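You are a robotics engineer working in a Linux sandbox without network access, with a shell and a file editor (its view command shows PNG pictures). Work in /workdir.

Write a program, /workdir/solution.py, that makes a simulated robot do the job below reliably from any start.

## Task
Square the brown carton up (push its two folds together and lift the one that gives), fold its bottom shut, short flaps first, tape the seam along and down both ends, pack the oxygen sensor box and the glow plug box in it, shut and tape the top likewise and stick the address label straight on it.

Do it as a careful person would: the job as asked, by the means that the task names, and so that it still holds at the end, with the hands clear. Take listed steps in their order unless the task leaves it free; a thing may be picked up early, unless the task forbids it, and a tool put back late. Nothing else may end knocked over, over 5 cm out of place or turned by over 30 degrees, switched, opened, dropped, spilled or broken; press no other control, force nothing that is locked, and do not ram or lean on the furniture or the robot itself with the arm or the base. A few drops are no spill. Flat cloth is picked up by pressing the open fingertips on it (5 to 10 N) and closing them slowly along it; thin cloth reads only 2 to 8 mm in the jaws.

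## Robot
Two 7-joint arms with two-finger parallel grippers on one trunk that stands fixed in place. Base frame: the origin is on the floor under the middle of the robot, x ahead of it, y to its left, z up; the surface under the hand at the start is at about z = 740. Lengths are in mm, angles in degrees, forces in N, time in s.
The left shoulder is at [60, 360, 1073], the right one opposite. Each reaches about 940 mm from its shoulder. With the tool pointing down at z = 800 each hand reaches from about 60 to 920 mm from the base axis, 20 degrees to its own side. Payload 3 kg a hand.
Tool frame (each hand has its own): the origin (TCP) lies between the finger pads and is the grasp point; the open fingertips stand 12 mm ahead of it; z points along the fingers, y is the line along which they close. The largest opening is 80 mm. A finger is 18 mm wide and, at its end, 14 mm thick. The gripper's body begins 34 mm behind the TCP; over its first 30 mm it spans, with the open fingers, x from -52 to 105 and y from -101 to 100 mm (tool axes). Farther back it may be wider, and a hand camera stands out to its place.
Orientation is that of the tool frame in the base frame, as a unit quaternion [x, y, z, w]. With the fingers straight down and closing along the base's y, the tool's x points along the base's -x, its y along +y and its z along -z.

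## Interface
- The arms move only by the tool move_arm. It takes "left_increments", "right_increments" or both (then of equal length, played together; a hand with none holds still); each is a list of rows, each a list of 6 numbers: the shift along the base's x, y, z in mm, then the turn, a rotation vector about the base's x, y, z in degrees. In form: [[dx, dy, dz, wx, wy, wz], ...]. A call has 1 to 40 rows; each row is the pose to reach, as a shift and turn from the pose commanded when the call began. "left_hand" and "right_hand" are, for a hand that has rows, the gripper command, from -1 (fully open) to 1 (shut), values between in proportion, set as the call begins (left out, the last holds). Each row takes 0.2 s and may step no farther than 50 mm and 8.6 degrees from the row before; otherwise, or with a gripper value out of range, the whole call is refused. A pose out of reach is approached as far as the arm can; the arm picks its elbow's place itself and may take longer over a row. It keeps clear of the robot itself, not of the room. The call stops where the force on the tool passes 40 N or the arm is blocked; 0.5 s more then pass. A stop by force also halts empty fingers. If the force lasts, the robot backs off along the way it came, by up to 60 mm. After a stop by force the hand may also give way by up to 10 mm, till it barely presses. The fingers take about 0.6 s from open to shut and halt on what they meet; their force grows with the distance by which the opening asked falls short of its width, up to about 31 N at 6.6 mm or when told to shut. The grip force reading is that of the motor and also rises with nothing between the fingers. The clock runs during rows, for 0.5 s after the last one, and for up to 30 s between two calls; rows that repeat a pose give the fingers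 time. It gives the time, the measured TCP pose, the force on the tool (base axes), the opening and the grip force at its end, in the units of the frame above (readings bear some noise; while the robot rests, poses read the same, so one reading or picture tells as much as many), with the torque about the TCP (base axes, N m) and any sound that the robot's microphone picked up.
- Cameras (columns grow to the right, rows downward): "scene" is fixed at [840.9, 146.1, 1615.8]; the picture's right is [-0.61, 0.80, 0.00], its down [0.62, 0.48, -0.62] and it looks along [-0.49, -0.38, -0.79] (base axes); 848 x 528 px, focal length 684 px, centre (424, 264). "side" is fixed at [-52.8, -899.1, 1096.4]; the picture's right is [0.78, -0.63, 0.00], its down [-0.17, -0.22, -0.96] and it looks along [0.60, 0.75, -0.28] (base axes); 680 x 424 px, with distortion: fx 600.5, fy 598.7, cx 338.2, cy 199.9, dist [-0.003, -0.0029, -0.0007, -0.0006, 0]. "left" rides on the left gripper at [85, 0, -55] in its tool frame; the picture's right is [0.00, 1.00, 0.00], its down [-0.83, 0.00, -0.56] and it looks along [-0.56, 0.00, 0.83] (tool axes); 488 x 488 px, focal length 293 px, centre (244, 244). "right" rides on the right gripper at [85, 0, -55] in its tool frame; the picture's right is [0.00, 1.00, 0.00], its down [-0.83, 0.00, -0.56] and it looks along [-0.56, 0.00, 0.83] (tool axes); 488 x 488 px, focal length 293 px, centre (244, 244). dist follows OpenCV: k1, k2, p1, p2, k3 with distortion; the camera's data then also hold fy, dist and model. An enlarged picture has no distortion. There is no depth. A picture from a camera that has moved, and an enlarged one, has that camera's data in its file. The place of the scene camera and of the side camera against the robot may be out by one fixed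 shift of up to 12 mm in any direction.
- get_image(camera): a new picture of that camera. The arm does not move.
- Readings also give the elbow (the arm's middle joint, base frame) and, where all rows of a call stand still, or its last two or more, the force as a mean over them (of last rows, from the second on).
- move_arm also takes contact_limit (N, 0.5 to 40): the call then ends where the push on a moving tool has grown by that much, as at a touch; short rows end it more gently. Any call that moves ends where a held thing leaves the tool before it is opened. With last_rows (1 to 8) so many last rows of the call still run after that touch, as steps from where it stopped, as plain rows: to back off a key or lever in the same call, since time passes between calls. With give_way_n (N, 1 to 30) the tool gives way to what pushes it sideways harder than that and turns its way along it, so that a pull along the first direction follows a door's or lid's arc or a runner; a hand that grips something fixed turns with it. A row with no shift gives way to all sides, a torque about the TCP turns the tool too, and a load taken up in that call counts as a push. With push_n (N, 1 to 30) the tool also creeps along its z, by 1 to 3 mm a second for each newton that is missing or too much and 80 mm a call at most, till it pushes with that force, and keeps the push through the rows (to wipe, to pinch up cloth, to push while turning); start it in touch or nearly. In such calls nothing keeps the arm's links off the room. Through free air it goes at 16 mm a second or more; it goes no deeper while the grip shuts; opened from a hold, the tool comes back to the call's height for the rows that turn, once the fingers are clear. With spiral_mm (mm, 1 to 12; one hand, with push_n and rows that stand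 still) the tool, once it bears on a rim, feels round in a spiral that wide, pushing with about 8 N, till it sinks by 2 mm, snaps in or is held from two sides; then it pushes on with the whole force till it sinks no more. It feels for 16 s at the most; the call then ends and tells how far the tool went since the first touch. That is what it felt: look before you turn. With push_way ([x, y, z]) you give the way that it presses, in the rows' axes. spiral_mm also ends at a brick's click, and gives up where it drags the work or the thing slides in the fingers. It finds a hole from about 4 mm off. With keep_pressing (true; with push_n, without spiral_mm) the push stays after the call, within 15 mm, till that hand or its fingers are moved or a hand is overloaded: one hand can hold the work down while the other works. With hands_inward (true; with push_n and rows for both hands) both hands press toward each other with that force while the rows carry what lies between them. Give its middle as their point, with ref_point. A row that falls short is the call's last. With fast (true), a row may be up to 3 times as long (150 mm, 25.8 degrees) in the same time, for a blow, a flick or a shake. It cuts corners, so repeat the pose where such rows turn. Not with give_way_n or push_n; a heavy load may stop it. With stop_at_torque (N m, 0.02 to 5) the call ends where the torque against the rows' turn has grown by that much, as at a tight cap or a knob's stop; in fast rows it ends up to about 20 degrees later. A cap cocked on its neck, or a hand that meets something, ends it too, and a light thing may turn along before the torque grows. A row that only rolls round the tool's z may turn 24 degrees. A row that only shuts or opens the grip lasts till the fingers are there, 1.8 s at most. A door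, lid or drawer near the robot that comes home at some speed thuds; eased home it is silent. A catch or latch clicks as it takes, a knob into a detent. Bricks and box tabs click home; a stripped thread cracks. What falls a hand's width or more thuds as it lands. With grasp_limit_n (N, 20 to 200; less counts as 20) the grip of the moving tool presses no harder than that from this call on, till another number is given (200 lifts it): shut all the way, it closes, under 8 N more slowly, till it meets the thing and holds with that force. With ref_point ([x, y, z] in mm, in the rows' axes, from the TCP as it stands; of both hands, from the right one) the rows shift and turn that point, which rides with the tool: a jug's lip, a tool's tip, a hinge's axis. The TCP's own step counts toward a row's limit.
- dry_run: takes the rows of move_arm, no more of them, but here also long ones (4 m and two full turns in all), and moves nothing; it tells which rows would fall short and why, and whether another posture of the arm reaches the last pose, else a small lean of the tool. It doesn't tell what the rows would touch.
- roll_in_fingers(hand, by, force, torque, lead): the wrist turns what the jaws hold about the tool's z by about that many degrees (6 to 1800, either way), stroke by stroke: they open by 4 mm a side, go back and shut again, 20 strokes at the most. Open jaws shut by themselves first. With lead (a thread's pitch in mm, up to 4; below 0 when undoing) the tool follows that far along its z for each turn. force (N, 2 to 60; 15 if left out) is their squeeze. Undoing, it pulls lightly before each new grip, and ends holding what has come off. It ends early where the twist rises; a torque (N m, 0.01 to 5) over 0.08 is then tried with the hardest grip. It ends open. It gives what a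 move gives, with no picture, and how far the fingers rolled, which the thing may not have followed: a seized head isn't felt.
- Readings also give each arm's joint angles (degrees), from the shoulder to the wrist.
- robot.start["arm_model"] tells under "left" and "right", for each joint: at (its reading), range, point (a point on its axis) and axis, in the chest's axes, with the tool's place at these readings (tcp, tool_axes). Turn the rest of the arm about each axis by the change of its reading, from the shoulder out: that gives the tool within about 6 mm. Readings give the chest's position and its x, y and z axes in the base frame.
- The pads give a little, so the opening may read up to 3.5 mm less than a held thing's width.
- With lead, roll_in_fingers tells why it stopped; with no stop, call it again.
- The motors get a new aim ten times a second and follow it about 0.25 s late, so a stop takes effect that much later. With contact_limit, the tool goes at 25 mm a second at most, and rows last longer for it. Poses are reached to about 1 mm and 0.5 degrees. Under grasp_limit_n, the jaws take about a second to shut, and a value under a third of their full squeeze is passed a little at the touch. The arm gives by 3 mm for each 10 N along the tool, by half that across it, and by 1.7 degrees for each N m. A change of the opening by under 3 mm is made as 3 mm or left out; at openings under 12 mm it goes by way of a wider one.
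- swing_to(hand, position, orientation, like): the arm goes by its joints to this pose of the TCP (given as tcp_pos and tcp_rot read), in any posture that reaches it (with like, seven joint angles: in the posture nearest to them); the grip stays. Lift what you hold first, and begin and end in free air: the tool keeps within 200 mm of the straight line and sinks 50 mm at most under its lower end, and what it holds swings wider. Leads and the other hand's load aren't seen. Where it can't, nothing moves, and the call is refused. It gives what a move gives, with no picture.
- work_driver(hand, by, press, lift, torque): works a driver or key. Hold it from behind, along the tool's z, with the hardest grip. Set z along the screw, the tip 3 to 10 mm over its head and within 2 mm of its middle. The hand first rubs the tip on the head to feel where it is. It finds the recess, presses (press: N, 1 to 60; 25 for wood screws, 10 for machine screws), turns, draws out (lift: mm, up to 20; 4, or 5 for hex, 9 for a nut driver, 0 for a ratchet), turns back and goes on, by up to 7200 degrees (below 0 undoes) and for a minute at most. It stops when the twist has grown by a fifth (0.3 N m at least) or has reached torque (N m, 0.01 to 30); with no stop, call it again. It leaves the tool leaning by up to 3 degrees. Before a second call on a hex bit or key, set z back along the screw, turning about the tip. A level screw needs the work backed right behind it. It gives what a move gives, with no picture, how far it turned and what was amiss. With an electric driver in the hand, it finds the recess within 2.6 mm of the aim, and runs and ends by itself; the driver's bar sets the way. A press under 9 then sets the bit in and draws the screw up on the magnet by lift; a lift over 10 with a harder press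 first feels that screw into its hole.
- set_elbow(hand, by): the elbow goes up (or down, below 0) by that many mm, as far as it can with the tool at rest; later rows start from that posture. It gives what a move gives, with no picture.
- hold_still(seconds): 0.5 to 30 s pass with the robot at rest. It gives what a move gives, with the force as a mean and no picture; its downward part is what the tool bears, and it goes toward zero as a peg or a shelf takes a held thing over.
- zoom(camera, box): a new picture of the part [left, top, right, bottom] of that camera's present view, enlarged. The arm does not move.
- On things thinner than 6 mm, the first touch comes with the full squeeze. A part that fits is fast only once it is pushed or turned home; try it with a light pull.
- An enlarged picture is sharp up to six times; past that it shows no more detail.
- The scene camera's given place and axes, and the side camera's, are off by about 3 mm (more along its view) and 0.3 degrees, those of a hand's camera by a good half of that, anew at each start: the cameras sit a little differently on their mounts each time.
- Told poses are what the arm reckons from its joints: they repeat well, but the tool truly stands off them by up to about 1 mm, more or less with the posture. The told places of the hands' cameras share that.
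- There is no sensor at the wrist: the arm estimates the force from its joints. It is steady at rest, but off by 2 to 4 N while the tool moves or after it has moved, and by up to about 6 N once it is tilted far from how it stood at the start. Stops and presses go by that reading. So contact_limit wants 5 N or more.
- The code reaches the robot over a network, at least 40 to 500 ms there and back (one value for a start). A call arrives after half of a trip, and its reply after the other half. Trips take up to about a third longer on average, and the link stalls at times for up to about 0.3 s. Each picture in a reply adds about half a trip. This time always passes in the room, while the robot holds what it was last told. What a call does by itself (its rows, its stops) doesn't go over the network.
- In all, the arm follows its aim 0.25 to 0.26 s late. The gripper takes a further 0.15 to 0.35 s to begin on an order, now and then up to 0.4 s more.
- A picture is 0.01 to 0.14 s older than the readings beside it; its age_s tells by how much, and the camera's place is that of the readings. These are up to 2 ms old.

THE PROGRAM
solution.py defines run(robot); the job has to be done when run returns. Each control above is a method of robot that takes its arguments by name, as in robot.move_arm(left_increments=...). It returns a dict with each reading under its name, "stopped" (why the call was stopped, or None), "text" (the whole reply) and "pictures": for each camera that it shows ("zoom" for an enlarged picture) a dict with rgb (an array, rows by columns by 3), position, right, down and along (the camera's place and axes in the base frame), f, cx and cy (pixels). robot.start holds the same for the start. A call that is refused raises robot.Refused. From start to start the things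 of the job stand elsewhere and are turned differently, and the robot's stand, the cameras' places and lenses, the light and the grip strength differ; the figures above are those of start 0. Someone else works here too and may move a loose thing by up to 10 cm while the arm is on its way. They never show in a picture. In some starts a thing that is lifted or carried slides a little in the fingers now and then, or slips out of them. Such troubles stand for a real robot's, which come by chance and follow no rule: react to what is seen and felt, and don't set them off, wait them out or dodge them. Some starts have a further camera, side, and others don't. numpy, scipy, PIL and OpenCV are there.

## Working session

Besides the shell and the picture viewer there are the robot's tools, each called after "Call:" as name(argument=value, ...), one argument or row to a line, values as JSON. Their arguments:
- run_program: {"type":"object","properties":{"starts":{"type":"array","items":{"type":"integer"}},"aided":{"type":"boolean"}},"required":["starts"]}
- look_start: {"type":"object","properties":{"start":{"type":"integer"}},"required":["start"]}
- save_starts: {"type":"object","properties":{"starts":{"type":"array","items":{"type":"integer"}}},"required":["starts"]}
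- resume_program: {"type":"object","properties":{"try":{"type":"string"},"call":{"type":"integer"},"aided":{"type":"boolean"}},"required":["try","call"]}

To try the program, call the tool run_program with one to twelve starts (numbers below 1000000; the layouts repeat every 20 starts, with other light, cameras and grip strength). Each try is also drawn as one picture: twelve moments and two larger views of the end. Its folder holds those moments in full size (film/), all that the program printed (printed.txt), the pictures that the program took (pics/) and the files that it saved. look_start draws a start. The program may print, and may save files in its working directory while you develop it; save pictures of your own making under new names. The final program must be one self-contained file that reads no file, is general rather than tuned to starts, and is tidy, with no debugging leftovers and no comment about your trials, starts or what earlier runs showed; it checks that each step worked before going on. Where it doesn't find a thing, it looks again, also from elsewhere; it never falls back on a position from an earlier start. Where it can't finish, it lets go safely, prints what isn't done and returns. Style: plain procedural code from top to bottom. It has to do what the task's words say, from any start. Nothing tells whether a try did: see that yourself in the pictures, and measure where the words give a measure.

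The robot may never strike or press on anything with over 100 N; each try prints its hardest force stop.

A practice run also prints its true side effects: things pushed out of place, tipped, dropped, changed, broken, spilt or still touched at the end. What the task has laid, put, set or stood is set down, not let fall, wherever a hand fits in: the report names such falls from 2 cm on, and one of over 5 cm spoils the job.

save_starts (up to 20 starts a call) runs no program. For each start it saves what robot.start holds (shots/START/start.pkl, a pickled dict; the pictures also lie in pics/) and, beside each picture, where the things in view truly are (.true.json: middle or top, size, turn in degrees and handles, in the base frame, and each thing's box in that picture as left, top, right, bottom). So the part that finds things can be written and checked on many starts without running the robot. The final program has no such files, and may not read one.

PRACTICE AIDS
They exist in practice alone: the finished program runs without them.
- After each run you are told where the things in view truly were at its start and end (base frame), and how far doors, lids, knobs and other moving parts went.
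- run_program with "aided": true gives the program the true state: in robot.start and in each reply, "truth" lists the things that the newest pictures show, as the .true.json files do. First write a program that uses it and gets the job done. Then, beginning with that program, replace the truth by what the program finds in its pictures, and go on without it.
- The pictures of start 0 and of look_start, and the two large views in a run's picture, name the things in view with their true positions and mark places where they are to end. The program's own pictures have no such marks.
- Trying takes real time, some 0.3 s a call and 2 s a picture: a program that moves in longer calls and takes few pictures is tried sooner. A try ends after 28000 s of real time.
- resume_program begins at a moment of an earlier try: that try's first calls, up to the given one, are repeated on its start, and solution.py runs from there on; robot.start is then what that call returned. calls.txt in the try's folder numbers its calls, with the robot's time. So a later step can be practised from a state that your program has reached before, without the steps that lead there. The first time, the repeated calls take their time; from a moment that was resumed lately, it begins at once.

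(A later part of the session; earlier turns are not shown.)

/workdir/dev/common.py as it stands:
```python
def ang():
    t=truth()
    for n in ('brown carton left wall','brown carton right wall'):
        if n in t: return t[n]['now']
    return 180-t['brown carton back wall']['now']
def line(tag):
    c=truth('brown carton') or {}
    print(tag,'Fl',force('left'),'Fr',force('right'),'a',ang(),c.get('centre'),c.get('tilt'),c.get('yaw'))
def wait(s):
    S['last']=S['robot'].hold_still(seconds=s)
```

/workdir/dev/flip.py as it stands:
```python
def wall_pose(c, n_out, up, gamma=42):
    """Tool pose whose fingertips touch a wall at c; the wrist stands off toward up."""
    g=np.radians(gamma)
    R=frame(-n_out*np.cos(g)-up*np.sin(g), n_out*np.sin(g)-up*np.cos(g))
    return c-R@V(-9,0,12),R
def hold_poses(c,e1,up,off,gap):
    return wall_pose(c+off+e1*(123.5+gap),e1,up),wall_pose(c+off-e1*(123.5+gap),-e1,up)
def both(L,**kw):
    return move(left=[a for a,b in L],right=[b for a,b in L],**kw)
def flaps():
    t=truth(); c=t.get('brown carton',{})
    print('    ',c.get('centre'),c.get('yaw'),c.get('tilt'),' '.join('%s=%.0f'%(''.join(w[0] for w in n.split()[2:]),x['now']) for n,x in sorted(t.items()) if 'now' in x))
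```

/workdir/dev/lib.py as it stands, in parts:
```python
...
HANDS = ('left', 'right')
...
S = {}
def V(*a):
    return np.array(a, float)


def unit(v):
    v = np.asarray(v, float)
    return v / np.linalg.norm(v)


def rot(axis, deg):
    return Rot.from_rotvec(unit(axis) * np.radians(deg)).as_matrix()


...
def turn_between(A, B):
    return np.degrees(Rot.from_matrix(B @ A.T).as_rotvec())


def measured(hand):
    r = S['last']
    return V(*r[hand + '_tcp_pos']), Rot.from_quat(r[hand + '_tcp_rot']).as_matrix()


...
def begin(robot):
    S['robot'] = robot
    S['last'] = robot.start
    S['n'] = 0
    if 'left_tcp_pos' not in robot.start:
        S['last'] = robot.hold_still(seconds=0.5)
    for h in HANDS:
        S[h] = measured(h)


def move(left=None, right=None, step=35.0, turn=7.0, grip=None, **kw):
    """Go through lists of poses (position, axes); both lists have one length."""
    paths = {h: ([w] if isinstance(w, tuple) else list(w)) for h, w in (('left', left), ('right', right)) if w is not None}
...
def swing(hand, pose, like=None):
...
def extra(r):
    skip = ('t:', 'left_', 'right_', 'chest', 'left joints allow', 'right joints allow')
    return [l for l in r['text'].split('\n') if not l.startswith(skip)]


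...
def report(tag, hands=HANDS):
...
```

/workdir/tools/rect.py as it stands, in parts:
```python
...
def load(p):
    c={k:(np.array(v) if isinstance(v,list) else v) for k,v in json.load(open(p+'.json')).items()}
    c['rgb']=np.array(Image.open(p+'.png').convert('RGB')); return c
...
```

```bash
cd /workdir; cat > tools/kin.py <<'E'
import numpy as np, pickle
from scipy.spatial.transform import Rotation as Rot
np.set_printoptions(precision=1, suppress=True, linewidth=170)
def axrot(a,t):
    K=np.array([[0,-a[2],a[1]],[a[2],0,-a[0]],[-a[1],a[0],0]]); return np.eye(3)+np.sin(t)*K+(1-np.cos(t))*K@K
class Arm:
    def __init__(s,start,hand):
        m=start['arm_model'][hand]; c=np.array(start['chest position']); A=np.array(start['chest axes']).T
        s.q0=np.array(m['at']); s.rng=np.array(m['range']); s.P=np.array(m['point'])@A.T+c
        s.A=np.array(m['axis'])@A.T; s.A/=np.linalg.norm(s.A,axis=1)[:,None]
        s.tcp=A@m['tcp']+c; s.R=A@np.array(m['tool_axes']).T
    def fk(s,q):
        R=np.eye(3); t=np.zeros(3); P=[];A=[]
        for i in range(7):
            P.append(R@s.P[i]+t); A.append(R@s.A[i])
            Q=axrot(s.A[i],np.radians(q[i]-s.q0[i])); t=t+R@(s.P[i]-Q@s.P[i]); R=R@Q
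        return R@s.tcp+t,R@s.R,np.array(P),np.array(A)
    def jac(s,q):
        p,R,P,A=s.fk(q); return p,R,np.vstack([np.cross(A,p-P).T/1000,A.T])
E
python3 - <<'E'
import sys; sys.path.insert(0,'tools')
from kin import *
import json
st=pickle.load(open('shots/4/start.pkl','rb')); log=json.load(open('runs/016_start4/log.json'))
for h in ('left','right'):
    a=Arm(st,h); prev=None
    for r in log:
        q=np.array(r[h+'_joint angles']); p,R,J=a.jac(q)
        n=np.linalg.svd(J)[2][-1]; n*=np.sign(n[2]) 
        s=''
        if prev is not None:
            dq=q-prev; Jm=a.jac((q+prev)/2)[2]; nm=np.linalg.svd(Jm)[2][-1]; nm*=np.sign(nm[2]); s='null %.1f of %.1f'%(dq@nm,np.linalg.norm(dq))
        print(h[0],r['tag'],q,'err %.1f'%np.linalg.norm(p-r[h+'_tcp_pos']),np.array(r[h+'_elbow']).round(0),s)
        prev=q
E
```

```text
l start [ 10.4  12.8   4.9 100.3  -1.2  67.   15.6] err 0.5 [ 206.  326. 1363.] 
l 0.1 [ 10.8   6.7   7.1 110.6  -1.   62.6   3. ] err 1.0 [ 174.  328. 1377.] null 0.0 of 18.1
l 0.2 [ 11.7   1.4   8.9 119.4  -0.3  59.2  -9.4] err 0.8 [ 145.  329. 1387.] null 0.1 of 16.6
l 0.3 [ 13.4  -3.5  10.5 127.3   0.7  56.1 -21.5] err 0.3 [ 116.  331. 1393.] null 0.1 of 15.8
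l 0.4 [ 16.   -8.1  11.8 134.7   1.9  53.2 -33.6] err 0.6 [  89.  334. 1397.] null 0.0 of 15.5
l 0.5 [ 19.3 -12.1  12.8 140.9   3.3  50.9 -45.1] err 0.7 [  66.  339. 1399.] null 0.0 of 14.3
l 0.6 [ 23.6 -15.4  13.9 146.5   4.7  48.6 -56.2] err 0.6 [  46.  345. 1399.] null 0.0 of 13.9
l 1.1 [ 25.7 -16.3  10.4 148.6  13.8  43.5 -63.9] err 0.9 [  44.  351. 1399.] null -0.0 of 13.8
l 1.2 [ 28.6 -16.6   6.7 150.5  24.1  39.2 -72.7] err 0.5 [  45.  357. 1399.] null -0.0 of 15.1
l 1.3 [ 32.1 -16.4   2.6 151.5  35.8  36.2 -83.1] err 0.8 [  49.  362. 1399.] null -0.1 of 16.9
l 1.4 [ 35.4 -15.6  -1.5 151.6  48.4  35.2 -94.4] err 0.3 [  57.  365. 1400.] null -0.1 of 17.8
l 1.5 [  38.2  -14.8   -5.5  151.5   62.    36.3 -107.1] err 0.4 [  64.  367. 1399.] null -0.2 of 19.3
l 1.6 [  39.6  -13.3   -8.6  151.    74.    39.5 -118.6] err 0.4 [  73.  365. 1399.] null -0.1 of 17.3
l 2.1 [  40.8  -14.6   -7.4  152.6   80.2   33.7 -127.7] err 0.6 [  67.  368. 1399.] null 0.1 of 12.7
l 2.2 [  42.1  -15.2   -6.3  153.4   88.6   28.9 -138.9] err 0.8 [  63.  369. 1399.] null 0.1 of 14.9
l 2.3 [  42.8  -15.6   -4.9  153.8  100.    24.7 -153.1] err 0.4 [  61.  369. 1399.] null 0.1 of 18.8
l 2.4 [  42.3  -15.4   -3.3  153.5  112.8   22.7 -169.3] err 0.4 [  60.  367. 1400.] null -0.1 of 20.8
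l 2.5 [  39.9  -15.5   -0.8  153.7  126.1   23.  -186.7] err 0.7 [  57.  364. 1400.] null 0.3 of 22.2
l 2.6 [  36.6  -15.7    1.9  154.5  138.    25.7 -203.2] err 1.5 [  54.  361. 1400.] null 0.4 of 21.0
l 3.1 [  39.5  -15.6   -0.5  153.8  125.3   23.2 -185.8] err 0.6 [  56.  364. 1400.] null 0.3 of 22.0
l 3.2 [  44.2  -15.5   -5.1  153.5  112.6   22.3 -169.4] err 0.8 [  62.  369. 1399.] null -3.6 of 21.8
l 3.3 [  44.7  -15.5   -6.8  153.7  100.1   24.3 -153.6] err 0.2 [  63.  371. 1399.] null 0.1 of 20.3
l 3.4 [  43.8  -15.4   -8.   153.5   88.5   28.3 -139. ] err 0.7 [  64.  372. 1399.] null 0.1 of 19.1
l 3.5 [  42.4  -14.6   -9.   152.6   80.2   33.6 -127.8] err 0.1 [  68.  370. 1399.] null 0.1 of 15.1
l 3.6 [  40.9  -13.4  -10.   150.9   73.3   39.5 -117.9] err 0.9 [  74.  367. 1399.] null 0.1 of 13.7
l 4.1 [  39.6  -11.7  -11.2  148.9   68.7   45.7 -110.8] err 0.6 [  82.  363. 1399.] null 0.1 of 11.0
l 4.2 [  38.4   -9.5  -12.3  146.4   65.    52.3 -103.8] err 0.3 [  92.  357. 1398.] null 0.2 of 11.0
l 4.3 [ 37.5  -6.8 -13.5 143.7  63.   58.9 -98.3] err 0.3 [ 105.  350. 1396.] null 0.1 of 9.7
l 4.4 [ 36.6  -4.  -14.5 141.   61.9  65.4 -93.7] err 0.5 [ 118.  342. 1394.] null 0.2 of 9.0
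l 4.5 [ 35.6  -1.  -15.4 138.2  61.4  71.8 -89.2] err 0.7 [ 133.  335. 1390.] null 0.2 of 9.0
l 4.6 [ 34.7   2.4 -16.1 135.4  61.4  78.2 -85. ] err 0.5 [ 149.  326. 1385.] null 0.1 of 8.9
l 5.1 [ 36.1  -1.7 -14.5 136.9  53.3  71.  -82.2] err 0.6 [ 129.  335. 1391.] null 0.2 of 12.2
l 5.2 [ 37.2  -5.1 -12.3 138.4  44.5  64.5 -78.2] err 0.9 [ 112.  343. 1395.] null 0.1 of 12.5
l 5.3 [ 37.8  -8.4  -9.6 140.5  34.9  58.5 -73.4] err 0.7 [  96.  350. 1397.] null 0.1 of 13.2
l 5.4 [ 37.8 -11.1  -6.3 142.6  24.3  53.7 -67.3] err 0.8 [  81.  355. 1399.] null 0.0 of 14.0
l 5.5 [ 37.  -13.3  -2.4 144.7  12.5  50.4 -60.5] err 0.6 [  68.  358. 1399.] null 0.0 of 14.9
l 5.6 [ 35.5 -15.    1.8 146.7   0.8  48.1 -53.2] err 0.4 [  57.  359. 1400.] null 0.1 of 14.9
l 6.1 [ 35.2 -16.9   0.4 148.5   0.3  48.1 -39.8] err 0.9 [  49.  367. 1399.] null -3.4 of 13.7
l 6.2 [ 32.2 -18.4   1.5 149.8   0.7  48.8 -26.8] err 0.2 [  41.  370. 1399.] null 0.2 of 13.6
l 6.3 [ 29.1 -20.    2.6 151.3   1.4  48.9 -14.1] err 0.3 [  32.  372. 1398.] null 0.2 of 13.3
l 6.4 [ 25.9 -21.7   3.7 152.7   2.   49.1  -1.8] err 0.4 [  22.  373. 1397.] null 0.1 of 13.0
l 6.5 [ 22.5 -23.3   5.1 154.3   2.6  48.9  10.6] err 0.3 [  12.  372. 1396.] null 0.2 of 13.1
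l 6.6 [ 19.  -24.8   6.3 155.5   3.6  49.2  22.6] err 0.8 [   2.  370. 1394.] null 0.1 of 12.7
l 7.1 [ 17.  -17.9  11.  149.1   4.3  48.7  39.7] err 0.4 [  36.  351. 1399.] null 0.2 of 20.2
l 7.2 [ 15.3 -11.2  14.8 142.2   3.6  49.   57.4] err 0.7 [  71.  335. 1398.] null 0.2 of 20.6
l 7.3 [ 14.6  -4.9  17.4 135.4   1.8  49.4  75.9] err 0.6 [ 104.  323. 1395.] null 0.0 of 20.9
l 7.4 [ 15.1   1.7  18.8 127.8  -1.   50.7  94.3] err 0.9 [ 138.  312. 1386.] null 0.2 of 21.3
l 7.5 [ 16.9   8.2  18.7 119.8  -3.3  52.2 112.4] err 0.5 [ 170.  299. 1375.] null 0.1 of 21.1
l 7.6 [ 68.2  17.1 -34.4 110.5  11.9  55.8 118.4] err 0.9 [ 162.  231. 1355.] null -74.2 of 76.8
l 8.1 [ 68.1   9.5 -34.  119.6   7.   52.6 105. ] err 0.5 [ 147.  266. 1373.] null 0.3 of 18.8
l 8.2 [ 67.6   1.9 -34.1 127.9   1.7  50.4  92.6] err 0.5 [ 133.  305. 1387.] null 0.3 of 17.7
l 8.3 [ 66.6  -5.7 -34.3 135.4  -3.9  49.2  80. ] err 0.7 [ 117.  345. 1394.] null 0.6 of 17.5
l 8.4 [ 65.1 -13.2 -34.7 142.2  -9.6  49.3  67.2] err 0.4 [ 100.  385. 1396.] null 0.9 of 17.4
l 8.5 [ 64.7 -21.7 -37.  148.6 -16.8  50.3  55.7] err 0.4 [  81.  432. 1391.] null -1.9 of 17.4
l 8.6 [ 62.  -30.6 -37.7 154.7 -23.   52.5  42.7] err 0.7 [  55.  476. 1378.] null 0.9 of 18.3
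l still [ 62.  -30.6 -37.7 154.7 -22.9  52.6  42.9] err 0.7 [  56.  476. 1378.] null -0.0 of 0.2
l still [ 62.  -30.6 -37.7 154.7 -22.9  52.6  42.9] err 0.7 [  56.  476. 1378.] null 0.0 of 0.0
l still [ 62.  -30.6 -37.7 154.7 -22.9  52.6  42.9] err 0.7 [  56.  476. 1378.] null 0.0 of 0.0
r start [ -3.    0.7   0.2 130.3   0.   49.   -2.8] err 0.5 [ 146. -364. 1388.] 
r 0.1 [ -3.   -4.2  -0.2 136.    0.   48.  -18.4] err 0.7 [ 119. -363. 1394.] null 0.0 of 17.3
r 0.2 [ -2.4  -9.1  -1.4 141.5  -0.2  47.5 -33.5] err 0.4 [  91. -363. 1398.] null -0.1 of 16.9
r 0.3 [ -1.3 -14.2  -3.  146.4  -1.3  47.7 -48.6] err 0.3 [  62. -364. 1400.] null 0.1 of 16.8
r 0.4 [  0.3 -19.6  -5.4 151.3  -2.3  48.3 -63.4] err 0.6 [  31. -368. 1398.] null -0.0 of 16.8
r 0.5 [  2.  -25.6  -8.1 156.2  -4.6  49.2 -77.4] err 0.3 [  -3. -374. 1393.] null -0.2 of 16.5
r 0.6 [  3.7 -32.3 -11.  160.9  -7.5  51.  -91. ] err 0.3 [ -39. -382. 1383.] null -0.1 of 16.6
r 1.1 [  7.8 -31.7 -14.5 160.1   0.3  51.5 -94.6] err 0.6 [ -34. -394. 1384.] null -0.0 of 10.2
r 1.2 [ 12.  -31.4 -18.5 159.9   8.1  51.4 -98.8] err 0.4 [ -30. -406. 1384.] null -0.2 of 10.6
r 1.3 [  16.5  -30.5  -22.5  159.6   16.2   51.3 -103.4] err 0.3 [ -22. -417. 1384.] null -0.1 of 11.1
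r 1.4 [  21.2  -29.2  -26.7  159.    24.8   51.6 -108.3] err 0.3 [ -10. -427. 1385.] null -0.1 of 11.8
r 1.5 [  26.1  -27.8  -31.   158.6   33.7   52.2 -114. ] err 0.4 [   3. -435. 1386.] null -0.2 of 12.5
r 1.6 [  31.   -26.   -35.2  158.1   43.    53.6 -120.2] err 0.4 [  18. -441. 1387.] null -0.1 of 13.1
r 2.1 [  31.6  -29.3  -35.   161.4   45.7   47.3 -126.9] err 0.3 [   3. -451. 1382.] null 0.1 of 10.7
r 2.2 [  32.8  -32.4  -35.4  164.3   48.9   41.4 -133.9] err 0.2 [  -9. -461. 1376.] null -0.1 of 10.7
r 2.3 [  35.2  -35.5  -36.8  167.    53.7   35.2 -142.7] err 0.2 [ -18. -475. 1369.] null -0.0 of 12.8
r 2.4 [  37.8  -38.5  -38.5  169.2   60.2   29.5 -153.8] err 0.2 [ -24. -490. 1361.] null 1.4 of 14.9
r 2.5 [  42.4  -41.7  -42.2  170.6   67.4   23.6 -166. ] err 0.7 [ -24. -512. 1350.] null -0.1 of 16.8
r 2.6 [  47.6  -45.8  -47.   171.3   76.    18.  -181. ] err 0.5 [ -22. -539. 1334.] null -0.2 of 19.9
r 3.1 [  42.5  -41.7  -42.2  170.6   67.1   23.5 -165.6] err 0.5 [ -24. -512. 1350.] null -0.2 of 20.3
r 3.2 [  37.9  -38.4  -38.5  169.2   59.9   29.3 -153.4] err 0.4 [ -23. -490. 1361.] null 0.0 of 16.8
r 3.3 [  34.6  -35.5  -36.3  167.1   54.1   35.4 -143.3] err 0.5 [ -19. -474. 1369.] null -0.1 of 14.2
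r 3.4 [  32.4  -32.4  -34.9  164.4   49.5   41.3 -134.5] err 0.6 [  -9. -460. 1376.] null 0.0 of 12.5
r 3.5 [  30.9  -29.2  -34.3  161.4   45.7   47.5 -126.8] err 0.5 [   3. -449. 1382.] null 0.1 of 11.6
r 3.6 [  30.5  -25.9  -34.6  158.2   43.5   53.5 -120.7] err 0.4 [  17. -439. 1387.] null -0.0 of 10.0
r 4.1 [  30.4  -22.1  -35.2  154.5   41.4   60.2 -115.1] err 0.3 [  36. -429. 1391.] null 0.1 of 10.4
r 4.2 [  30.7  -18.2  -36.   151.    40.7   66.5 -110.2] err 0.2 [  54. -420. 1394.] null 0.1 of 9.6
r 4.3 [  30.9  -14.   -36.9  147.4   40.3   73.  -105.8] err 0.3 [  75. -409. 1396.] null 0.2 of 9.7
r 4.4 [  31.1   -9.7  -37.6  143.9   40.4   79.1 -101.7] err 0.1 [  96. -397. 1395.] null 0.2 of 9.2
r 4.5 [ 31.1  -5.1 -38.4 140.6  41.1  85.6 -98.4] err 0.8 [ 117. -385. 1394.] null 0.1 of 9.3
r 4.6 [ 30.7   0.1 -38.9 136.8  42.   92.8 -95.3] err 0.6 [ 142. -371. 1389.] null 0.2 of 10.2
r 5.1 [ 30.5  -6.4 -37.8 139.4  32.9  84.9 -94.2] err 0.4 [ 111. -389. 1394.] null 0.2 of 14.0
r 5.2 [ 29.2 -12.8 -35.7 142.6  23.4  77.7 -92.3] err 0.7 [  80. -404. 1396.] null 0.1 of 14.2
r 5.3 [ 26.9 -18.8 -32.8 146.5  13.9  70.9 -90.1] err 0.4 [  48. -416. 1395.] null 0.1 of 14.4
r 5.4 [ 23.7 -24.2 -29.5 150.8   4.1  64.6 -88.1] err 1.2 [  18. -423. 1391.] null 0.0 of 14.4
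r 5.5 [ 19.6 -29.2 -26.  155.3  -5.9  58.9 -86. ] err 0.6 [ -12. -424. 1385.] null 0.1 of 14.5
r 5.6 [ 16.  -34.  -23.9 160.3 -16.5  52.7 -83.9] err 0.6 [ -40. -424. 1377.] null -1.8 of 14.9
r 6.1 [ 13.1 -33.3 -21.  160.4 -14.3  52.1 -70.7] err 0.1 [ -39. -414. 1379.] null 0.0 of 14.0
r 6.2 [ 10.2 -32.8 -18.  160.5 -12.1  51.8 -57.6] err 0.6 [ -39. -404. 1381.] null 0.1 of 13.9
r 6.3 [  7.4 -32.4 -15.  160.6  -9.9  51.5 -44.3] err 0.7 [ -38. -394. 1383.] null 0.0 of 14.1
r 6.4 [  4.4 -32.2 -11.9 160.7  -7.8  51.2 -30.7] err 0.7 [ -38. -385. 1383.] null 0.1 of 14.4
r 6.5 [  1.5 -32.   -8.8 160.8  -5.8  51.  -17.4] err 0.6 [ -38. -375. 1384.] null 0.1 of 14.1
r 6.6 [ -1.4 -31.7  -5.6 160.7  -3.9  51.1  -3.7] err 0.4 [ -36. -366. 1385.] null 0.0 of 14.5
r 7.1 [ -0.2 -38.2  -4.4 167.2  -2.9  36.2  -1.9] err 0.5 [ -71. -366. 1372.] null 0.1 of 17.7
r 7.2 [  0.5 -41.2  -2.5 173.2  -2.6  18.4   0.6] err 0.3 [ -86. -365. 1365.] null 0.0 of 19.3
r 7.3 [ -0.4 -36.5 -12.6 173.5 -53.2  -2.6  40.3] err 0.5 [ -63. -377. 1375.] null -59.7 of 68.6
r 7.4 [  45.2  -54.1  -53.9  166.2 -124.    28.7   92.7] err 0.2 [ -53. -568. 1298.] null -86.6 of 113.5
r 7.5 [  55.8  -61.2  -60.2  167.5 -146.6   42.3  106.4] err 0.3 [ -25. -613. 1261.] null -5.7 of 33.0
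r 7.6 [  61.9  -60.1  -62.5  168.4 -163.7   53.9  118.9] err 0.9 [   5. -619. 1263.] null 2.0 of 25.1
r 8.1 [  57.8  -66.2  -63.   168.2 -143.    44.7   98.7] err 0.6 [ -24. -631. 1235.] null -11.3 of 31.2
r 8.2 [  48.2  -58.9  -57.1  167.1 -118.5   33.3   84.4] err 0.6 [ -53. -591. 1274.] null 6.3 of 33.4
r 8.3 [ 39.6 -54.4 -51.5 168.2 -87.9  29.8  60. ] err 0.3 [ -74. -555. 1299.] null 7.8 of 40.9
r 8.4 [ 41.2 -57.2 -50.8 167.1 -66.2  43.   42.6] err 0.6 [ -77. -564. 1288.] null 1.9 of 31.0
r 8.5 [ 45.2 -56.4 -52.4 162.4 -53.2  56.9  33.8] err 0.5 [ -59. -573. 1290.] null -0.3 of 21.9
r 8.6 [ 49.4 -51.8 -55.7 156.7 -44.   68.6  28.1] err 0.7 [ -31. -571. 1305.] null -0.0 of 18.3
r still [ 49.4 -51.8 -55.7 156.7 -44.1  68.5  28.2] err 0.4 [ -31. -571. 1305.] null -0.0 of 0.2
r still [ 49.4 -51.8 -55.7 156.7 -44.1  68.5  28.2] err 0.4 [ -31. -571. 1305.] null 0.0 of 0.0
r still [ 49.4 -51.8 -55.7 156.7 -44.1  68.5  28.2] err 0.5 [ -31. -571. 1305.] null 0.0 of 0.0
```

```bash
cd /workdir
cat > tools/layouts.py <<'E'
import json,glob,numpy as np,cv2
def layout(n):
    t={}
    for f in sorted(glob.glob('/workdir/shots/%d/pics/*.true.json'%n)):
        d=json.load(open(f))
        for x in (d if isinstance(d,list) else d.get('things',d)): t[x['name']]=x
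    return t
if __name__=='__main__':
    ims=[]
    for n in range(20):
        t=layout(n); im=np.full((400,480,3),255,np.uint8); s=0.33
        P=lambda x,y:(int(200-y*s),int(390-x*s))
        def rect(c,a,b,yaw,col):
            u=np.array([np.cos(np.radians(yaw)),np.sin(np.radians(yaw))]); v=np.array([-u[1],u[0]])
            pts=[P(*(np.array(c[:2])+u*i*a/2+v*j*b/2)) for i,j in((1,1),(1,-1),(-1,-1),(-1,1))]
            cv2.polylines(im,[np.array(pts)],True,col,2)
        for x in range(0,1200,100): cv2.line(im,P(x,700),P(x,-900),(230,230,230))
        for y in range(-900,700,100): cv2.line(im,P(0,y),P(1200,y),(230,230,230) if y else (150,150,150))
        for y in (360,-360): cv2.circle(im,P(60,y),int(80*s),(0,0,0),1)
        row=[n]
        for k,col in (('oxygen sensor box',(255,0,0)),('glow plug box',(0,128,255)),('label feeder',(50,50,50)),('red tape gun',(0,0,255)),('leaflet',(0,160,0))):
            if k in t: rect(t[k]['centre'],t[k]['size'][0],t[k]['size'][1],t[k]['yaw'],col); row.append((k[:3],[int(v) for v in t[k]['centre'][:2]],int(t[k]['yaw'])))
        c=t.get('brown carton')
        if c:
            y=np.radians(c['yaw']); m=np.array(c['centre'][:2])+85*np.array([np.cos(y),np.sin(y)]); rect(m,410,272,c['yaw'],(30,90,150)); row.append(('car',[int(v) for v in m],int(c['yaw'])))
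        print(*row)
        cv2.putText(im,str(n),(5,20),0,0.7,(0,0,0),2); cv2.rectangle(im,(0,0),(479,399),(0,0,0)); ims.append(im)
    cv2.imwrite('/workdir/out/layouts.png',np.vstack([np.hstack(ims[i:i+4]) for i in range(0,20,4)]))
E
python3 tools/layouts.py
```

```text
0 ('oxy', [353, -21], 133) ('glo', [326, 179], -155) ('lab', [511, 40], -90) ('red', [384, -636], 10) ('lea', [769, -300], -90) ('car', [370, -300], -90)
1 ('oxy', [401, 19], 117) ('glo', [454, 201], 45) ('lab', [613, 49], -65) ('car', [445, -310], -86)
2 ('oxy', [352, -4], 86) ('glo', [427, 153], -64) ('lab', [568, -49], -74) ('car', [383, -302], -80)
3 ('oxy', [421, 2], 171) ('glo', [388, 141], 60) ('lab', [611, 90], -90) ('red', [484, -586], 10)
4 ('oxy', [310, 40], -2) ('glo', [283, 150], -118) ('lab', [511, 90], -90) ('red', [384, -586], 10) ('lea', [769, -250], -90) ('car', [370, -250], -90)
5 ('oxy', [285, 34], 179) ('glo', [319, 108], -166) ('lab', [511, 40], -90) ('lea', [769, -300], -90) ('car', [436, -266], -97)
6 ('oxy', [438, 59], 5) ('glo', [372, 191], -42) ('lab', [527, 213], -104) ('red', [463, -541], 14) ('car', [419, -246], -76)
7 ('oxy', [257, 59], 92) ('glo', [378, 84], 116) ('lab', [511, -10], -90) ('car', [370, -350], -90)
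8 ('oxy', [307, 109], -113) ('glo', [407, 259], 89) ('lab', [513, 202], -87) ('lea', [725, -158], -93) ('car', [463, -244], -98)
9 ('oxy', [407, 32], 18) ('glo', [496, 181], 22) ('lab', [676, 27], -98) ('red', [506, -531], 11)
10 ('oxy', [509, 26], -41) ('glo', [555, 184], -22) ('lab', [722, -32], -112)
11 ('oxy', [412, 158], -156) ('glo', [393, 301], -35) ('lab', [613, 185], -69) ('lea', [860, -107], -93) ('car', [551, -160], -74)
12 ('oxy', [313, -8], -40) ('glo', [445, 140], -141) ('lab', [573, -26], -73)
13 ('oxy', [311, 43], -88) ('glo', [403, 194], 64) ('lab', [541, 161], -99) ('car', [375, -264], -91)
14 ('oxy', [654, 48], -149) ('glo', [631, 187], -78) ('red', [743, -581], 12) ('car', [636, -290], -78)
15 ('oxy', [447, 225], -96) ('glo', [320, 209], 68) ('lab', [607, 130], -62) ('lea', [779, -188], -93) ('car', [422, -206], -112)
16 ('oxy', [357, 129], -177) ('glo', [296, 239], 77) ('lab', [511, 140], -90) ('red', [384, -536], 10) ('lea', [769, -200], -90) ('car', [428, -186], -85)
17 ('oxy', [486, 51], 7) ('glo', [563, 215], -93) ('lab', [721, 110], -75) ('car', [560, -225], -64)
18 ('oxy', [374, 71], -9) ('glo', [391, 190], -175) ('lab', [596, 75], -101) ('lea', [830, -202], -87) ('car', [447, -216], -70)
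19 ('oxy', [317, -47], 95) ('glo', [367, 128], -38) ('lab', [547, 11], -66) ('lea', [797, -480], -86)
```

View /workdir/out/layouts.png

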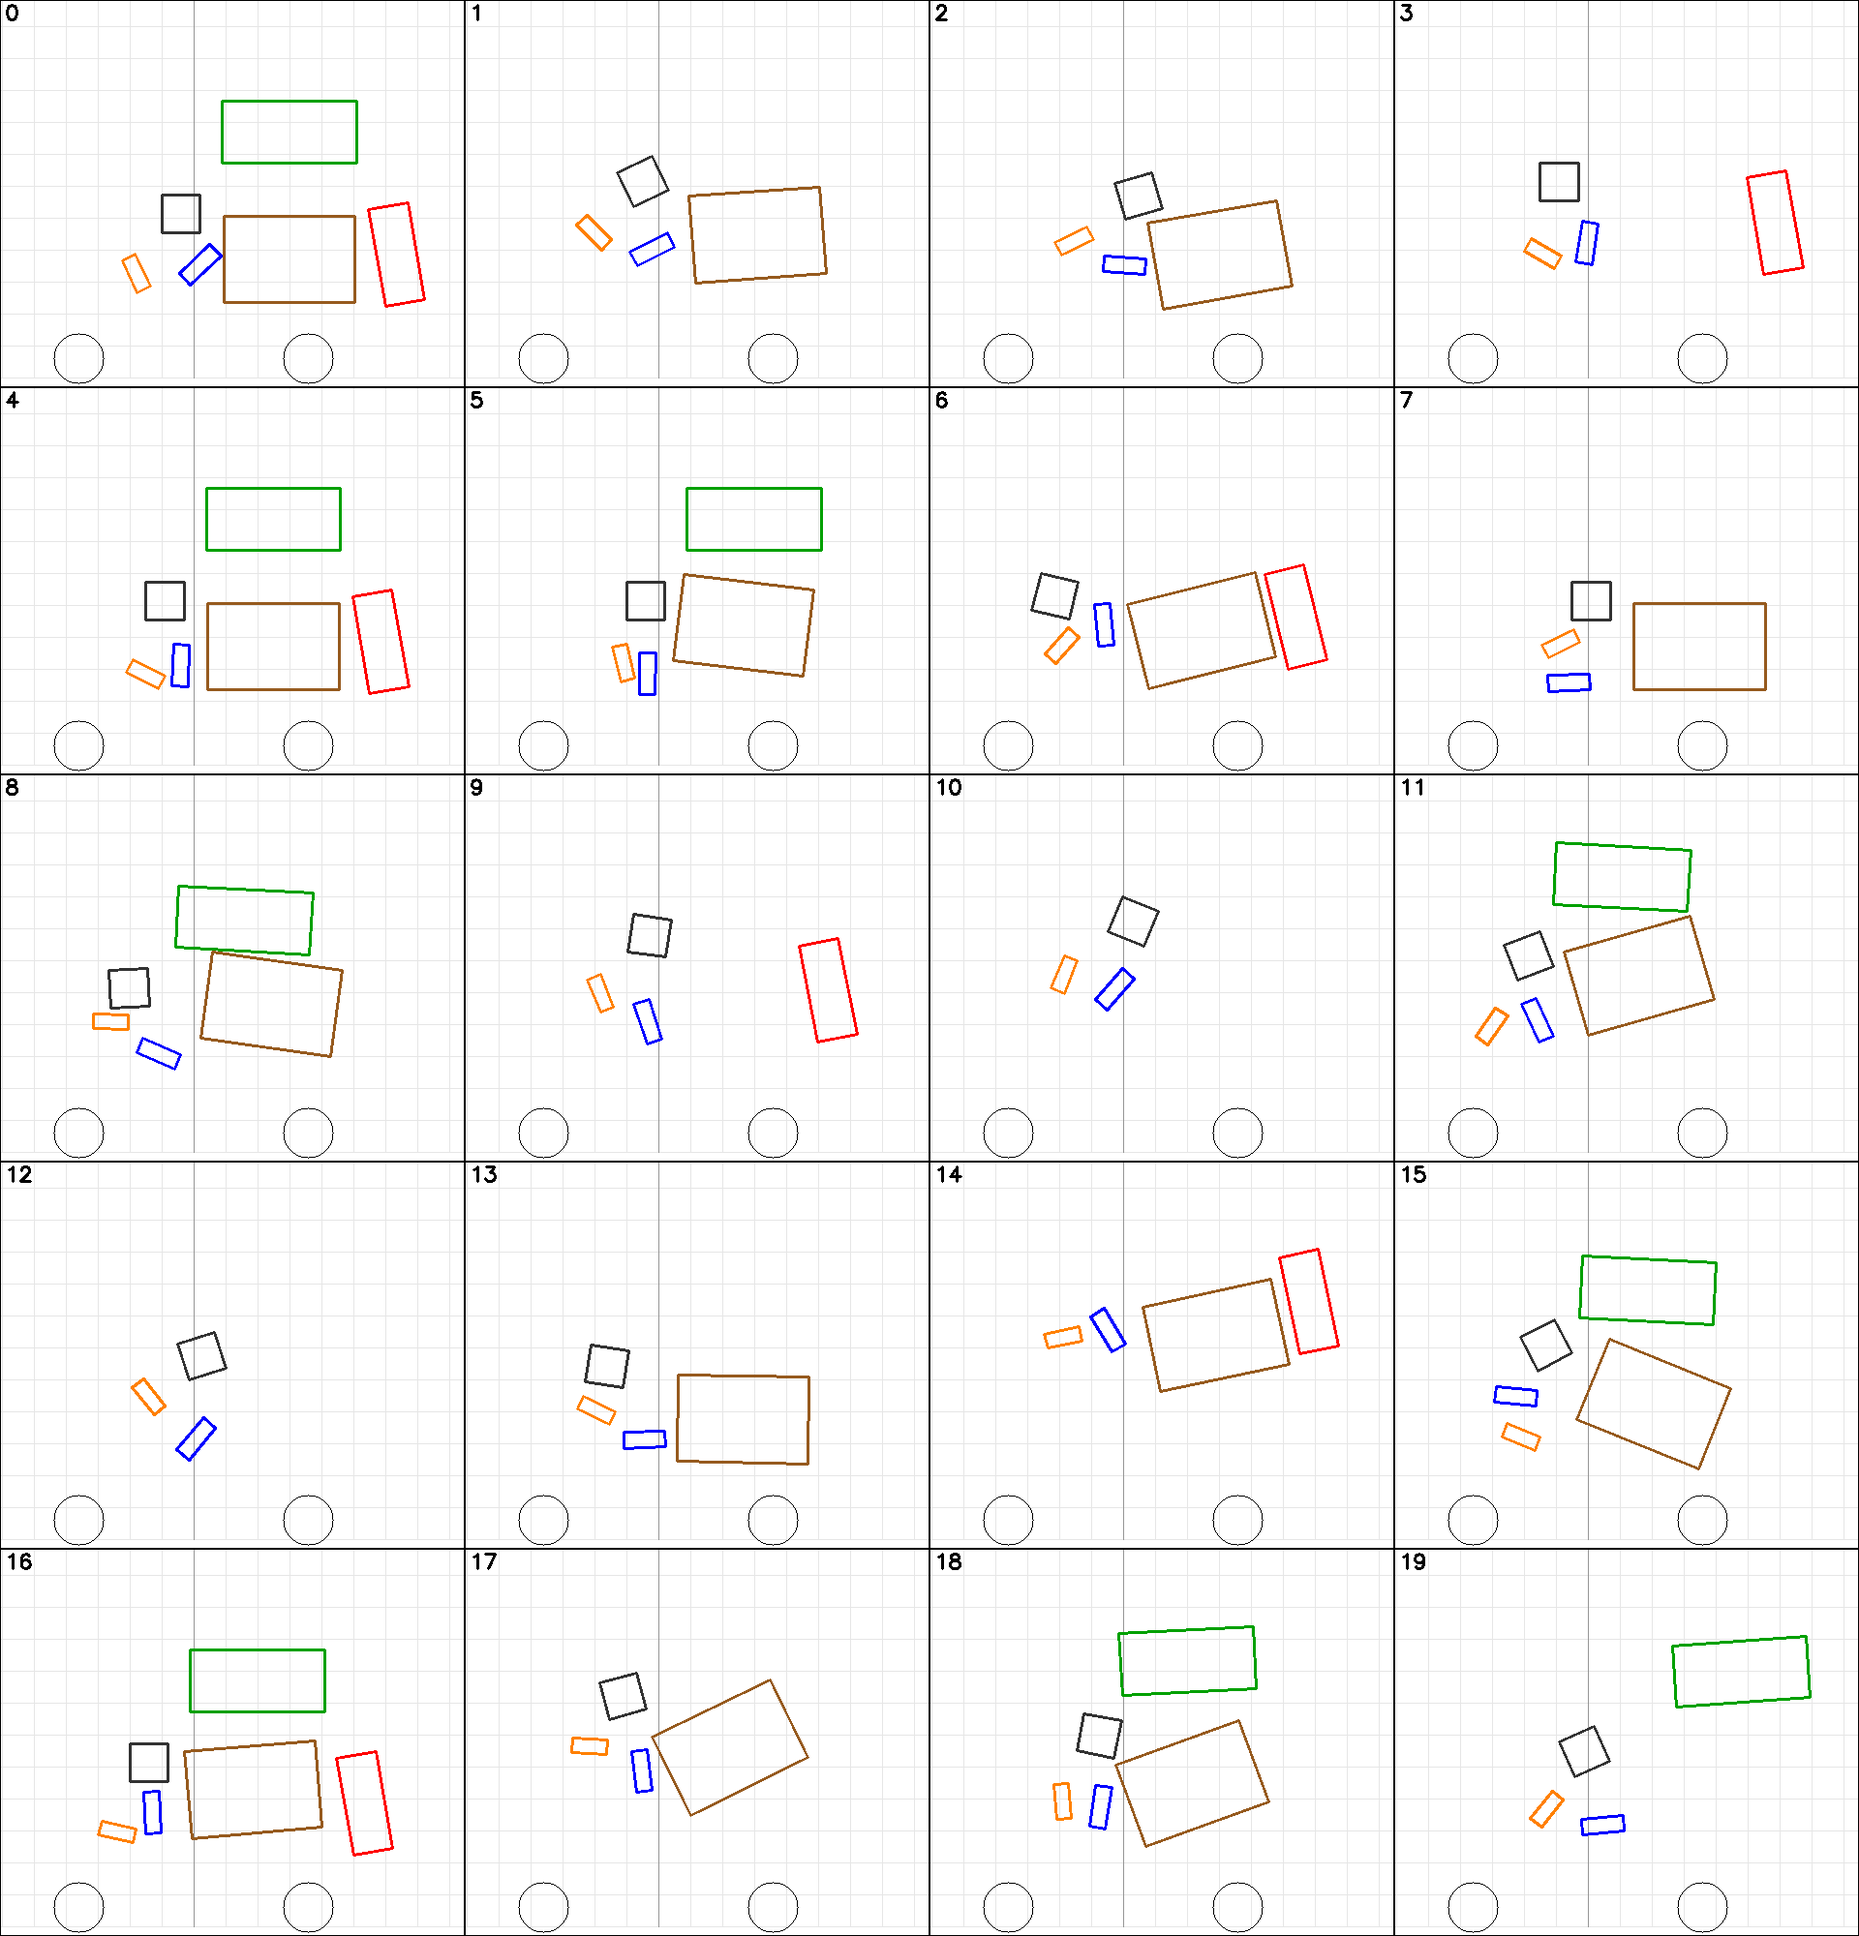

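```bash
cd /workdir; cat > dev/kin.py <<'E'


# ---------------------------------------------------------------- arm model
def load_arms(start):
    chest, axes = V(*start['chest position']), np.array(start['chest axes']).T
    for h in HANDS:
        m = start['arm_model'][h]
        A = np.array(m['axis']) @ axes.T
        A /= np.linalg.norm(A, axis=1)[:, None]
        K = np.array([np.cross(np.eye(3), a) for a in A])
        S['arm', h] = dict(at=V(*m['at']), range=np.array(m['range']), point=np.array(m['point']) @ axes.T + chest, axis=A, K=K, KK=K @ K,
                           tcp=chest + axes @ m['tcp'], tool=axes @ np.array(m['tool_axes']).T)


def arm_at(hand, q):
    """Tool pose, joint points and joint axes for rows of joint angles."""
    m = S['arm', hand]
    t = np.radians(q - m['at'])[..., None, None]
    Q = np.eye(3) + np.sin(t) * m['K'] + (1 - np.cos(t)) * m['KK']
    R, o = np.tile(np.eye(3), (len(q), 1, 1)), np.zeros((len(q), 3))
    P, A = np.zeros((len(q), 7, 3)), np.zeros((len(q), 7, 3))
    for i in range(7):
        P[:, i], A[:, i] = R @ m['point'][i] + o, R @ m['axis'][i]
        R = R @ Q[:, i]
        o = P[:, i] - R @ m['point'][i]
    return R @ m['tcp'] + o, R @ m['tool'], P, A


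def solve(hand, q, pose, rounds=3):
    """Least joint motion from each row of q toward a pose; also what is left of the way."""
    lo, hi = S['arm', hand]['range'].T
    for i in range(rounds + 1):
        p, R, P, A = arm_at(hand, q)
        e = np.hstack([(pose[0] - p) / 1000, Rot.from_matrix(pose[1] @ R.transpose(0, 2, 1)).as_rotvec()])
        if i == rounds:
            return q, np.linalg.norm(e * [1000, 1000, 1000, 200, 200, 200], axis=1)
        J = np.concatenate([np.cross(A, p[:, None] - P) / 1000, A], axis=2)
        d = np.degrees(J @ np.linalg.solve(J.transpose(0, 2, 1) @ J + 1e-5 * np.eye(6), e[..., None]))[..., 0]
        q = np.clip(q + d * np.minimum(1, 25 / (np.abs(d).max(axis=1, keepdims=True) + 1e-9)), lo, hi)


def between(a, b, step=35.0, turn=7.0):
    w = turn_between(a[1], b[1])
    n = int(np.ceil(max(1, np.linalg.norm(b[0] - a[0]) / step, np.linalg.norm(w) / turn)))
    return [(a[0] + (b[0] - a[0]) * k / n, Rot.from_rotvec(np.radians(w) * k / n).as_matrix() @ a[1]) for k in range(1, n + 1)]


def follow(hand, q, path):
    """Joint angles along a path for each starting posture, and the worst miss."""
    q, miss = solve(hand, q, path[0])
    rows = [q]
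    for a, b in zip(path, path[1:]):
        for pose in between(a, b):
            q, e = solve(hand, q, pose, 2)
            miss = np.maximum(miss, e)
            rows.append(q)
    return np.array(rows), miss


def postures(hand, pose, n=120):
    lo, hi = S['arm', hand]['range'].T
    seeds = V(0, 0, 0, 120, 0, 70, -45) + np.random.default_rng(0).uniform(-1, 1, (n, 7)) * V(80, 40, 80, 30, 150, 50, 150)
    q, miss = solve(hand, np.clip(seeds, lo, hi), pose, 30)
    return q[miss < 1]


def rate(hand, rows):
    """How much room the joints and links have along each column of rows."""
    lo, hi = S['arm', hand]['range'].T
    joint = np.minimum(rows - lo, hi - rows).min(axis=(0, 2))
    P = arm_at(hand, rows.reshape(-1, 7))[2].reshape(*rows.shape[:2], 7, 3)
    elbow = P[:, :, 3, 2].min(axis=0)
    wrist = P[:, :, 4, 2].min(axis=0)
    jump = np.abs(np.diff(rows, axis=0)).max(axis=(0, 2)) if len(rows) > 1 else 0
    return np.minimum(joint, 20) + (elbow - 1400) / 15 + np.minimum(wrist - 950, 0) / 5 - np.maximum(jump - 12, 0) - np.abs(rows[:, :, [0, 2]]).max(axis=(0, 2)) / 15


def best_posture(hand, path, verbose=False):
    q = postures(hand, path[0])
    if not len(q):
        return None
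    rows, miss = follow(hand, q, path)
    score = rate(hand, rows) - 5 * np.maximum(miss - 2, 0)
    k = np.argmax(score)
    if verbose:
        print('   ', hand, 'score %.1f miss %.1f' % (score[k], miss[k]), rows[0, k].round(), '->', rows[-1, k].round())
    return rows[0, k]


def joints(hand):
    return V(*S['last'][hand + '_joint angles'])


def swing_for(hand, path):
    return swing(hand, path[0], like=best_posture(hand, path, True))
E
python3 - <<'E'
import pickle,json
s=pickle.load(open('/workdir/shots/4/start.pkl','rb'))
open('/workdir/dev/armdata.py','w').write('ARM = '+repr({k:s[k] for k in ('arm_model','chest position','chest axes')})+'\n')
s=open('/workdir/dev/lib.py').read()
s=s.replace("""        S[h] = measured(h)


def move(""","""        S[h] = measured(h)
    load_arms(robot.start if 'arm_model' in robot.start else ARM)


def move(""",1)
s=s.replace("skip = ('t:',","skip = ('stops so far', 't:',")
open('/workdir/dev/lib.py','w').write(s)
E
cat tools/mk.sh
cat > tools/mk.sh <<'E'
#!/bin/bash
cd /workdir; cat dev/lib.py dev/kin.py dev/armdata.py dev/common.py "$@" > solution.py; python3 -c "import ast;ast.parse(open('solution.py').read())"
E
cat > dev/e7.py <<'E'
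def run(robot):
    begin(robot)
    c=V(370,-279,829); e1=Y; up=unit(Z-X); off=V(-15,0,25)
    c1=V(470,-260,877)
    path=[]
    for a in np.linspace(0,90,10):
        Q=rot(Y,a); cc=c+(c1-c)*a/90; cc[2]=740+15+137*np.sin(np.radians(a))+89*np.cos(np.radians(a))+10
        path.append(hold_poses(cc,e1,Q@up,Q@off,-2.5))
    near=hold_poses(c,e1,up,off,30)
    high=hold_poses(c+Z*170,e1,up,off,60)
    for i,h in enumerate(HANDS):
        swing_for(h,[high[i],near[i]]+[p[i] for p in path])
    both([near],grip={'left':50,'right':50}); report('near')
    both([hold_poses(c,e1,up,off,3)],step=10); report('3'); flaps()
    both([hold_poses(c,e1,up,off,-2.5)],step=3); report('sq'); flaps()
    both([hold_poses(c+Z*30,e1,up,off,-2.5)],step=10); report('lift'); flaps()
    both(path,step=15,turn=4); report('turned'); flaps()
    both([hold_poses(c1,e1,Q@up,Q@off,-2.5)],step=5); report('down'); flaps()
    both([hold_poses(c1,e1,Q@up,Q@off,25)],step=5); report('rel'); flaps()
    move(left=(S['left'][0]+V(0,30,150),S['left'][1]),right=(S['right'][0]+V(0,-30,150),S['right'][1])); report('away'); flaps()
E
tools/mk.sh dev/flip.py dev/e7.py
```

```text
#!/bin/bash
cd /workdir; cat dev/lib.py "$@" > solution.py; python3 -m py_compile solution.py
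```

Call:
resume_program(
  try="012_start4",
  call=28,
  aided=true,
)

```text
start 4: the program ran to its end; ended at 97 s after 10 calls; force stops 0; side effects: none; picture: runs/017_start4/film.png
truly, at the start (base frame, mm): brown carton middle [370.0, -165.0, 742.0], turned -90.0 degrees; oxygen sensor box middle [310.0, 40.0, 760.0], turned -2.0 degrees; brown carton inside top [325.0, -165.0, 828.0], turned -90.0 degrees; glow plug box middle [283.0, 150.0, 757.0], turned -118.0 degrees; address label middle [485.0, 90.0, 815.0], turned -90.0 degrees; brown carton back top flap middle [464.0, -335.0, 752.0], turned to 0.0 degrees (shut 90.0, open 0.0); leaflet middle [769.0, -250.0, 873.0], turned -90.0 degrees; brown carton back wall middle [370.0, -335.0, 752.0], turned to 178.0 degrees (shut 90.0, open 0.0); red tape gun middle [384.0, -586.0, 769.0], turned 10.0 degrees; brown carton front top flap middle [464.0, -165.0, 742.0], turned to 0.0 degrees (shut 90.0, open 0.0); label feeder middle [511.0, 90.0, 777.0], turned -90.0 degrees; brown carton left top flap middle [460.0, -130.0, 749.0], turned to 0.0 degrees (shut 90.0, open 0.0); brown carton back bottom flap middle [276.0, -335.0, 752.0], turned to 0.0 degrees (shut 90.0, open 0.0); brown carton left wall middle [370.0, -130.0, 749.0], turned to 2.0 degrees (shut 90.0, open 0.0); brown carton front bottom flap middle [276.0, -165.0, 742.0], turned to 0.0 degrees (shut 90.0, open 0.0)
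truly, at the end (base frame, mm): oxygen sensor box middle [310.0, 40.0, 760.0], turned -2.0 degrees; glow plug box middle [283.0, 150.0, 757.0], turned -118.0 degrees; address label middle [485.0, 90.0, 815.0], turned -90.0 degrees; brown carton right wall middle [369.0, -400.0, 829.0], turned to 90.3 degrees (shut 90.0, open 0.0); brown carton right bottom flap middle [279.0, -400.0, 829.0], turned to 0.0 degrees (shut 90.0, open 0.0); brown carton right top flap middle [459.0, -401.0, 829.0], turned to 0.0 degrees (shut 90.0, open 0.0); brown carton back wall middle [370.0, -278.0, 915.0], turned to 89.7 degrees (shut 90.0, open 0.0); brown carton left top flap middle [461.0, -157.0, 829.0], turned to 0.0 degrees (shut 90.0, open 0.0); red tape gun middle [384.0, -586.0, 769.0], turned 10.0 degrees; brown carton back bottom flap middle [276.0, -277.0, 915.0], turned to 0.0 degrees (shut 90.0, open 0.0); brown carton back top flap middle [464.0, -279.0, 915.0], turned to 0.0 degrees (shut 90.0, open 0.0); brown carton left wall middle [371.0, -157.0, 829.0], turned to 90.3 degrees (shut 90.0, open 0.0); label feeder middle [511.0, 90.0, 777.0], turned -90.0 degrees; brown carton left bottom flap middle [281.0, -156.0, 829.0], turned to 0.0 degrees (shut 90.0, open 0.0); brown carton front bottom flap middle [276.0, -278.0, 742.0], turned to 0.2 degrees (shut 90.0, open 0.0); brown carton front top flap middle [464.0, -280.0, 742.0], turned to 0.2 degrees (shut 90.0, open 0.0)
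truly, parts that move: brown carton back top flap turns from 90 (shut) to 0 (open) degrees: 0 at the start, 0 to 0 on the way, 0 at the end; brown carton back wall turns from 90 (shut) to 0 (open) degrees: 178 at the start, 89.7 to 178 on the way, 89.7 at the end; brown carton front top flap turns from 90 (shut) to 0 (open) degrees: 0 at the start, 0 to 0.2 on the way, 0.2 at the end; brown carton left top flap turns from 90 (shut) to 0 (open) degrees: 0 at the start, 0 to 0 on the way, 0 at the end; brown carton back bottom flap turns from 90 (shut) to 0 (open) degrees: 0 at the start, 0 to 0 on the way, 0 at the end; brown carton left wall turns from 90 (shut) to 0 (open) degrees: 2 at the start, 2 to 90.3 on the way, 90.3 at the end; brown carton front bottom flap turns from 90 (shut) to 0 (open) degrees: 0 at the start, 0 to 0.2 on the way, 0.2 at the end; brown carton right wall turns from 90 (shut) to 0 (open) degrees: 90.3 at the start, 90.3 to 90.3 on the way, 90.3 at the end
ed as far as the arm can: row 1 (row 1: the arm would meet the robot's body; short by 8.0 mm and 0.0 degrees)"]
     [370.0, -279.0, 742.0] -90.0 0 bbf=0 btf=0 bw=90 fbf=0 ftf=0 lbf=0 ltf=0 lw=90 rbf=0 rtf=0 rw=90
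  short left [ 354.2 -103.7  891.8] [ 354.1 -143.1  854.9] ["left hand out of reach, approached as far as the arm can: row 2 (row 2: the arm would meet the robot's body; short by 6.0 mm and 0.0 degrees)"]
sq t=84 | l p[ 354. -104.  892.] F[-0.4  2.7  2. ] o50.2 | r p[ 354. -442.  855.] F[0.  0.5 2.1] o50.2 ["left hand out of reach, approached as far as the arm can: row 2 (row 2: the arm would meet the robot's body; short by 6.0 mm and 0.0 degrees)"]
     [370.0, -279.0, 742.0] -90.0 0 bbf=0 btf=0 bw=90 fbf=0 ftf=0 lbf=0 ltf=0 lw=90 rbf=0 rtf=0 rw=90
  short left [ 354.3 -103.7  891.8] [ 354.1 -143.1  884.9] ["left hand out of reach, approached as far as the arm can: row 1 (row 1: the arm would meet the robot's body; short by 10.0 mm and 0.0 degrees)"]
lift t=85 | l p[ 354. -104.  892.] F[-0.4  2.7  2.1] o50.2 | r p[ 353. -442.  862.] F[0.4 2.2 2.3] o50.2 ["left hand out of reach, approached as far as the arm can: row 1 (row 1: the arm would meet the robot's body; short by 10.0 mm and 0.0 degrees)"]
     [370.0, -279.0, 742.0] -90.0 0 bbf=0 btf=0 bw=90 fbf=0 ftf=0 lbf=0 ltf=0 lw=90 rbf=0 rtf=0 rw=90
  short left [ 354.2 -103.7  891.8] [ 495.9 -124.1  917.9] ["left hand out of reach, approached as far as the arm can: row 1 (row 1: the arm would meet the robot's body; short by 14.0 mm and 0.0 degrees)"]
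turned t=86 | l p[ 354. -104.  892.] F[-0.4  2.8  2.1] o50.2 | r p[ 354. -442.  861.] F[0.8 1.9 3.3] o50.2 ["left hand out of reach, approached as far as the arm can: row 1 (row 1: the arm would meet the robot's body; short by 14.0 mm and 0.0 degrees)"]
     [370.0, -279.0, 742.0] -90.0 0 bbf=0 btf=0 bw=90 fbf=0 ftf=0 lbf=0 ltf=0 lw=90 rbf=0 rtf=0 rw=90
down t=93 | l p[ 496. -124.  893.] F[-1.3  1.2  1.8] o50.2 | r p[ 354. -442.  836.] F[-1.   2.3  3.9] o50.2 
     [370.0, -279.0, 742.0] -90.0 0 bbf=0 btf=0 bw=90 fbf=0 ftf=0 lbf=0 ltf=0 lw=90 rbf=0 rtf=0 rw=90
rel t=95 | l p[496. -96. 893.] F[0.4 1.4 2.1] o50.2 | r p[ 354. -470.  836.] F[0.3 2.9 2.8] o50.2 
     [370.0, -279.0, 742.0] -90.0 0 bbf=0 btf=0 bw=90 fbf=0 lbf=0 ltf=0 lw=90 rbf=0 rtf=0 rw=90
away t=97 | l p[ 496.  -67. 1043.] F[0.5 2.6 1.2] o50.2 | r p[ 354. -500.  986.] F[-0.8  2.1  3.3] o50.2 
     [370.0, -279.0, 742.0] -90.0 0 bbf=0 btf=0 bw=90 fbf=0 lbf=0 ltf=0 lw=90 rbf=0 rtf=0 rw=90
```

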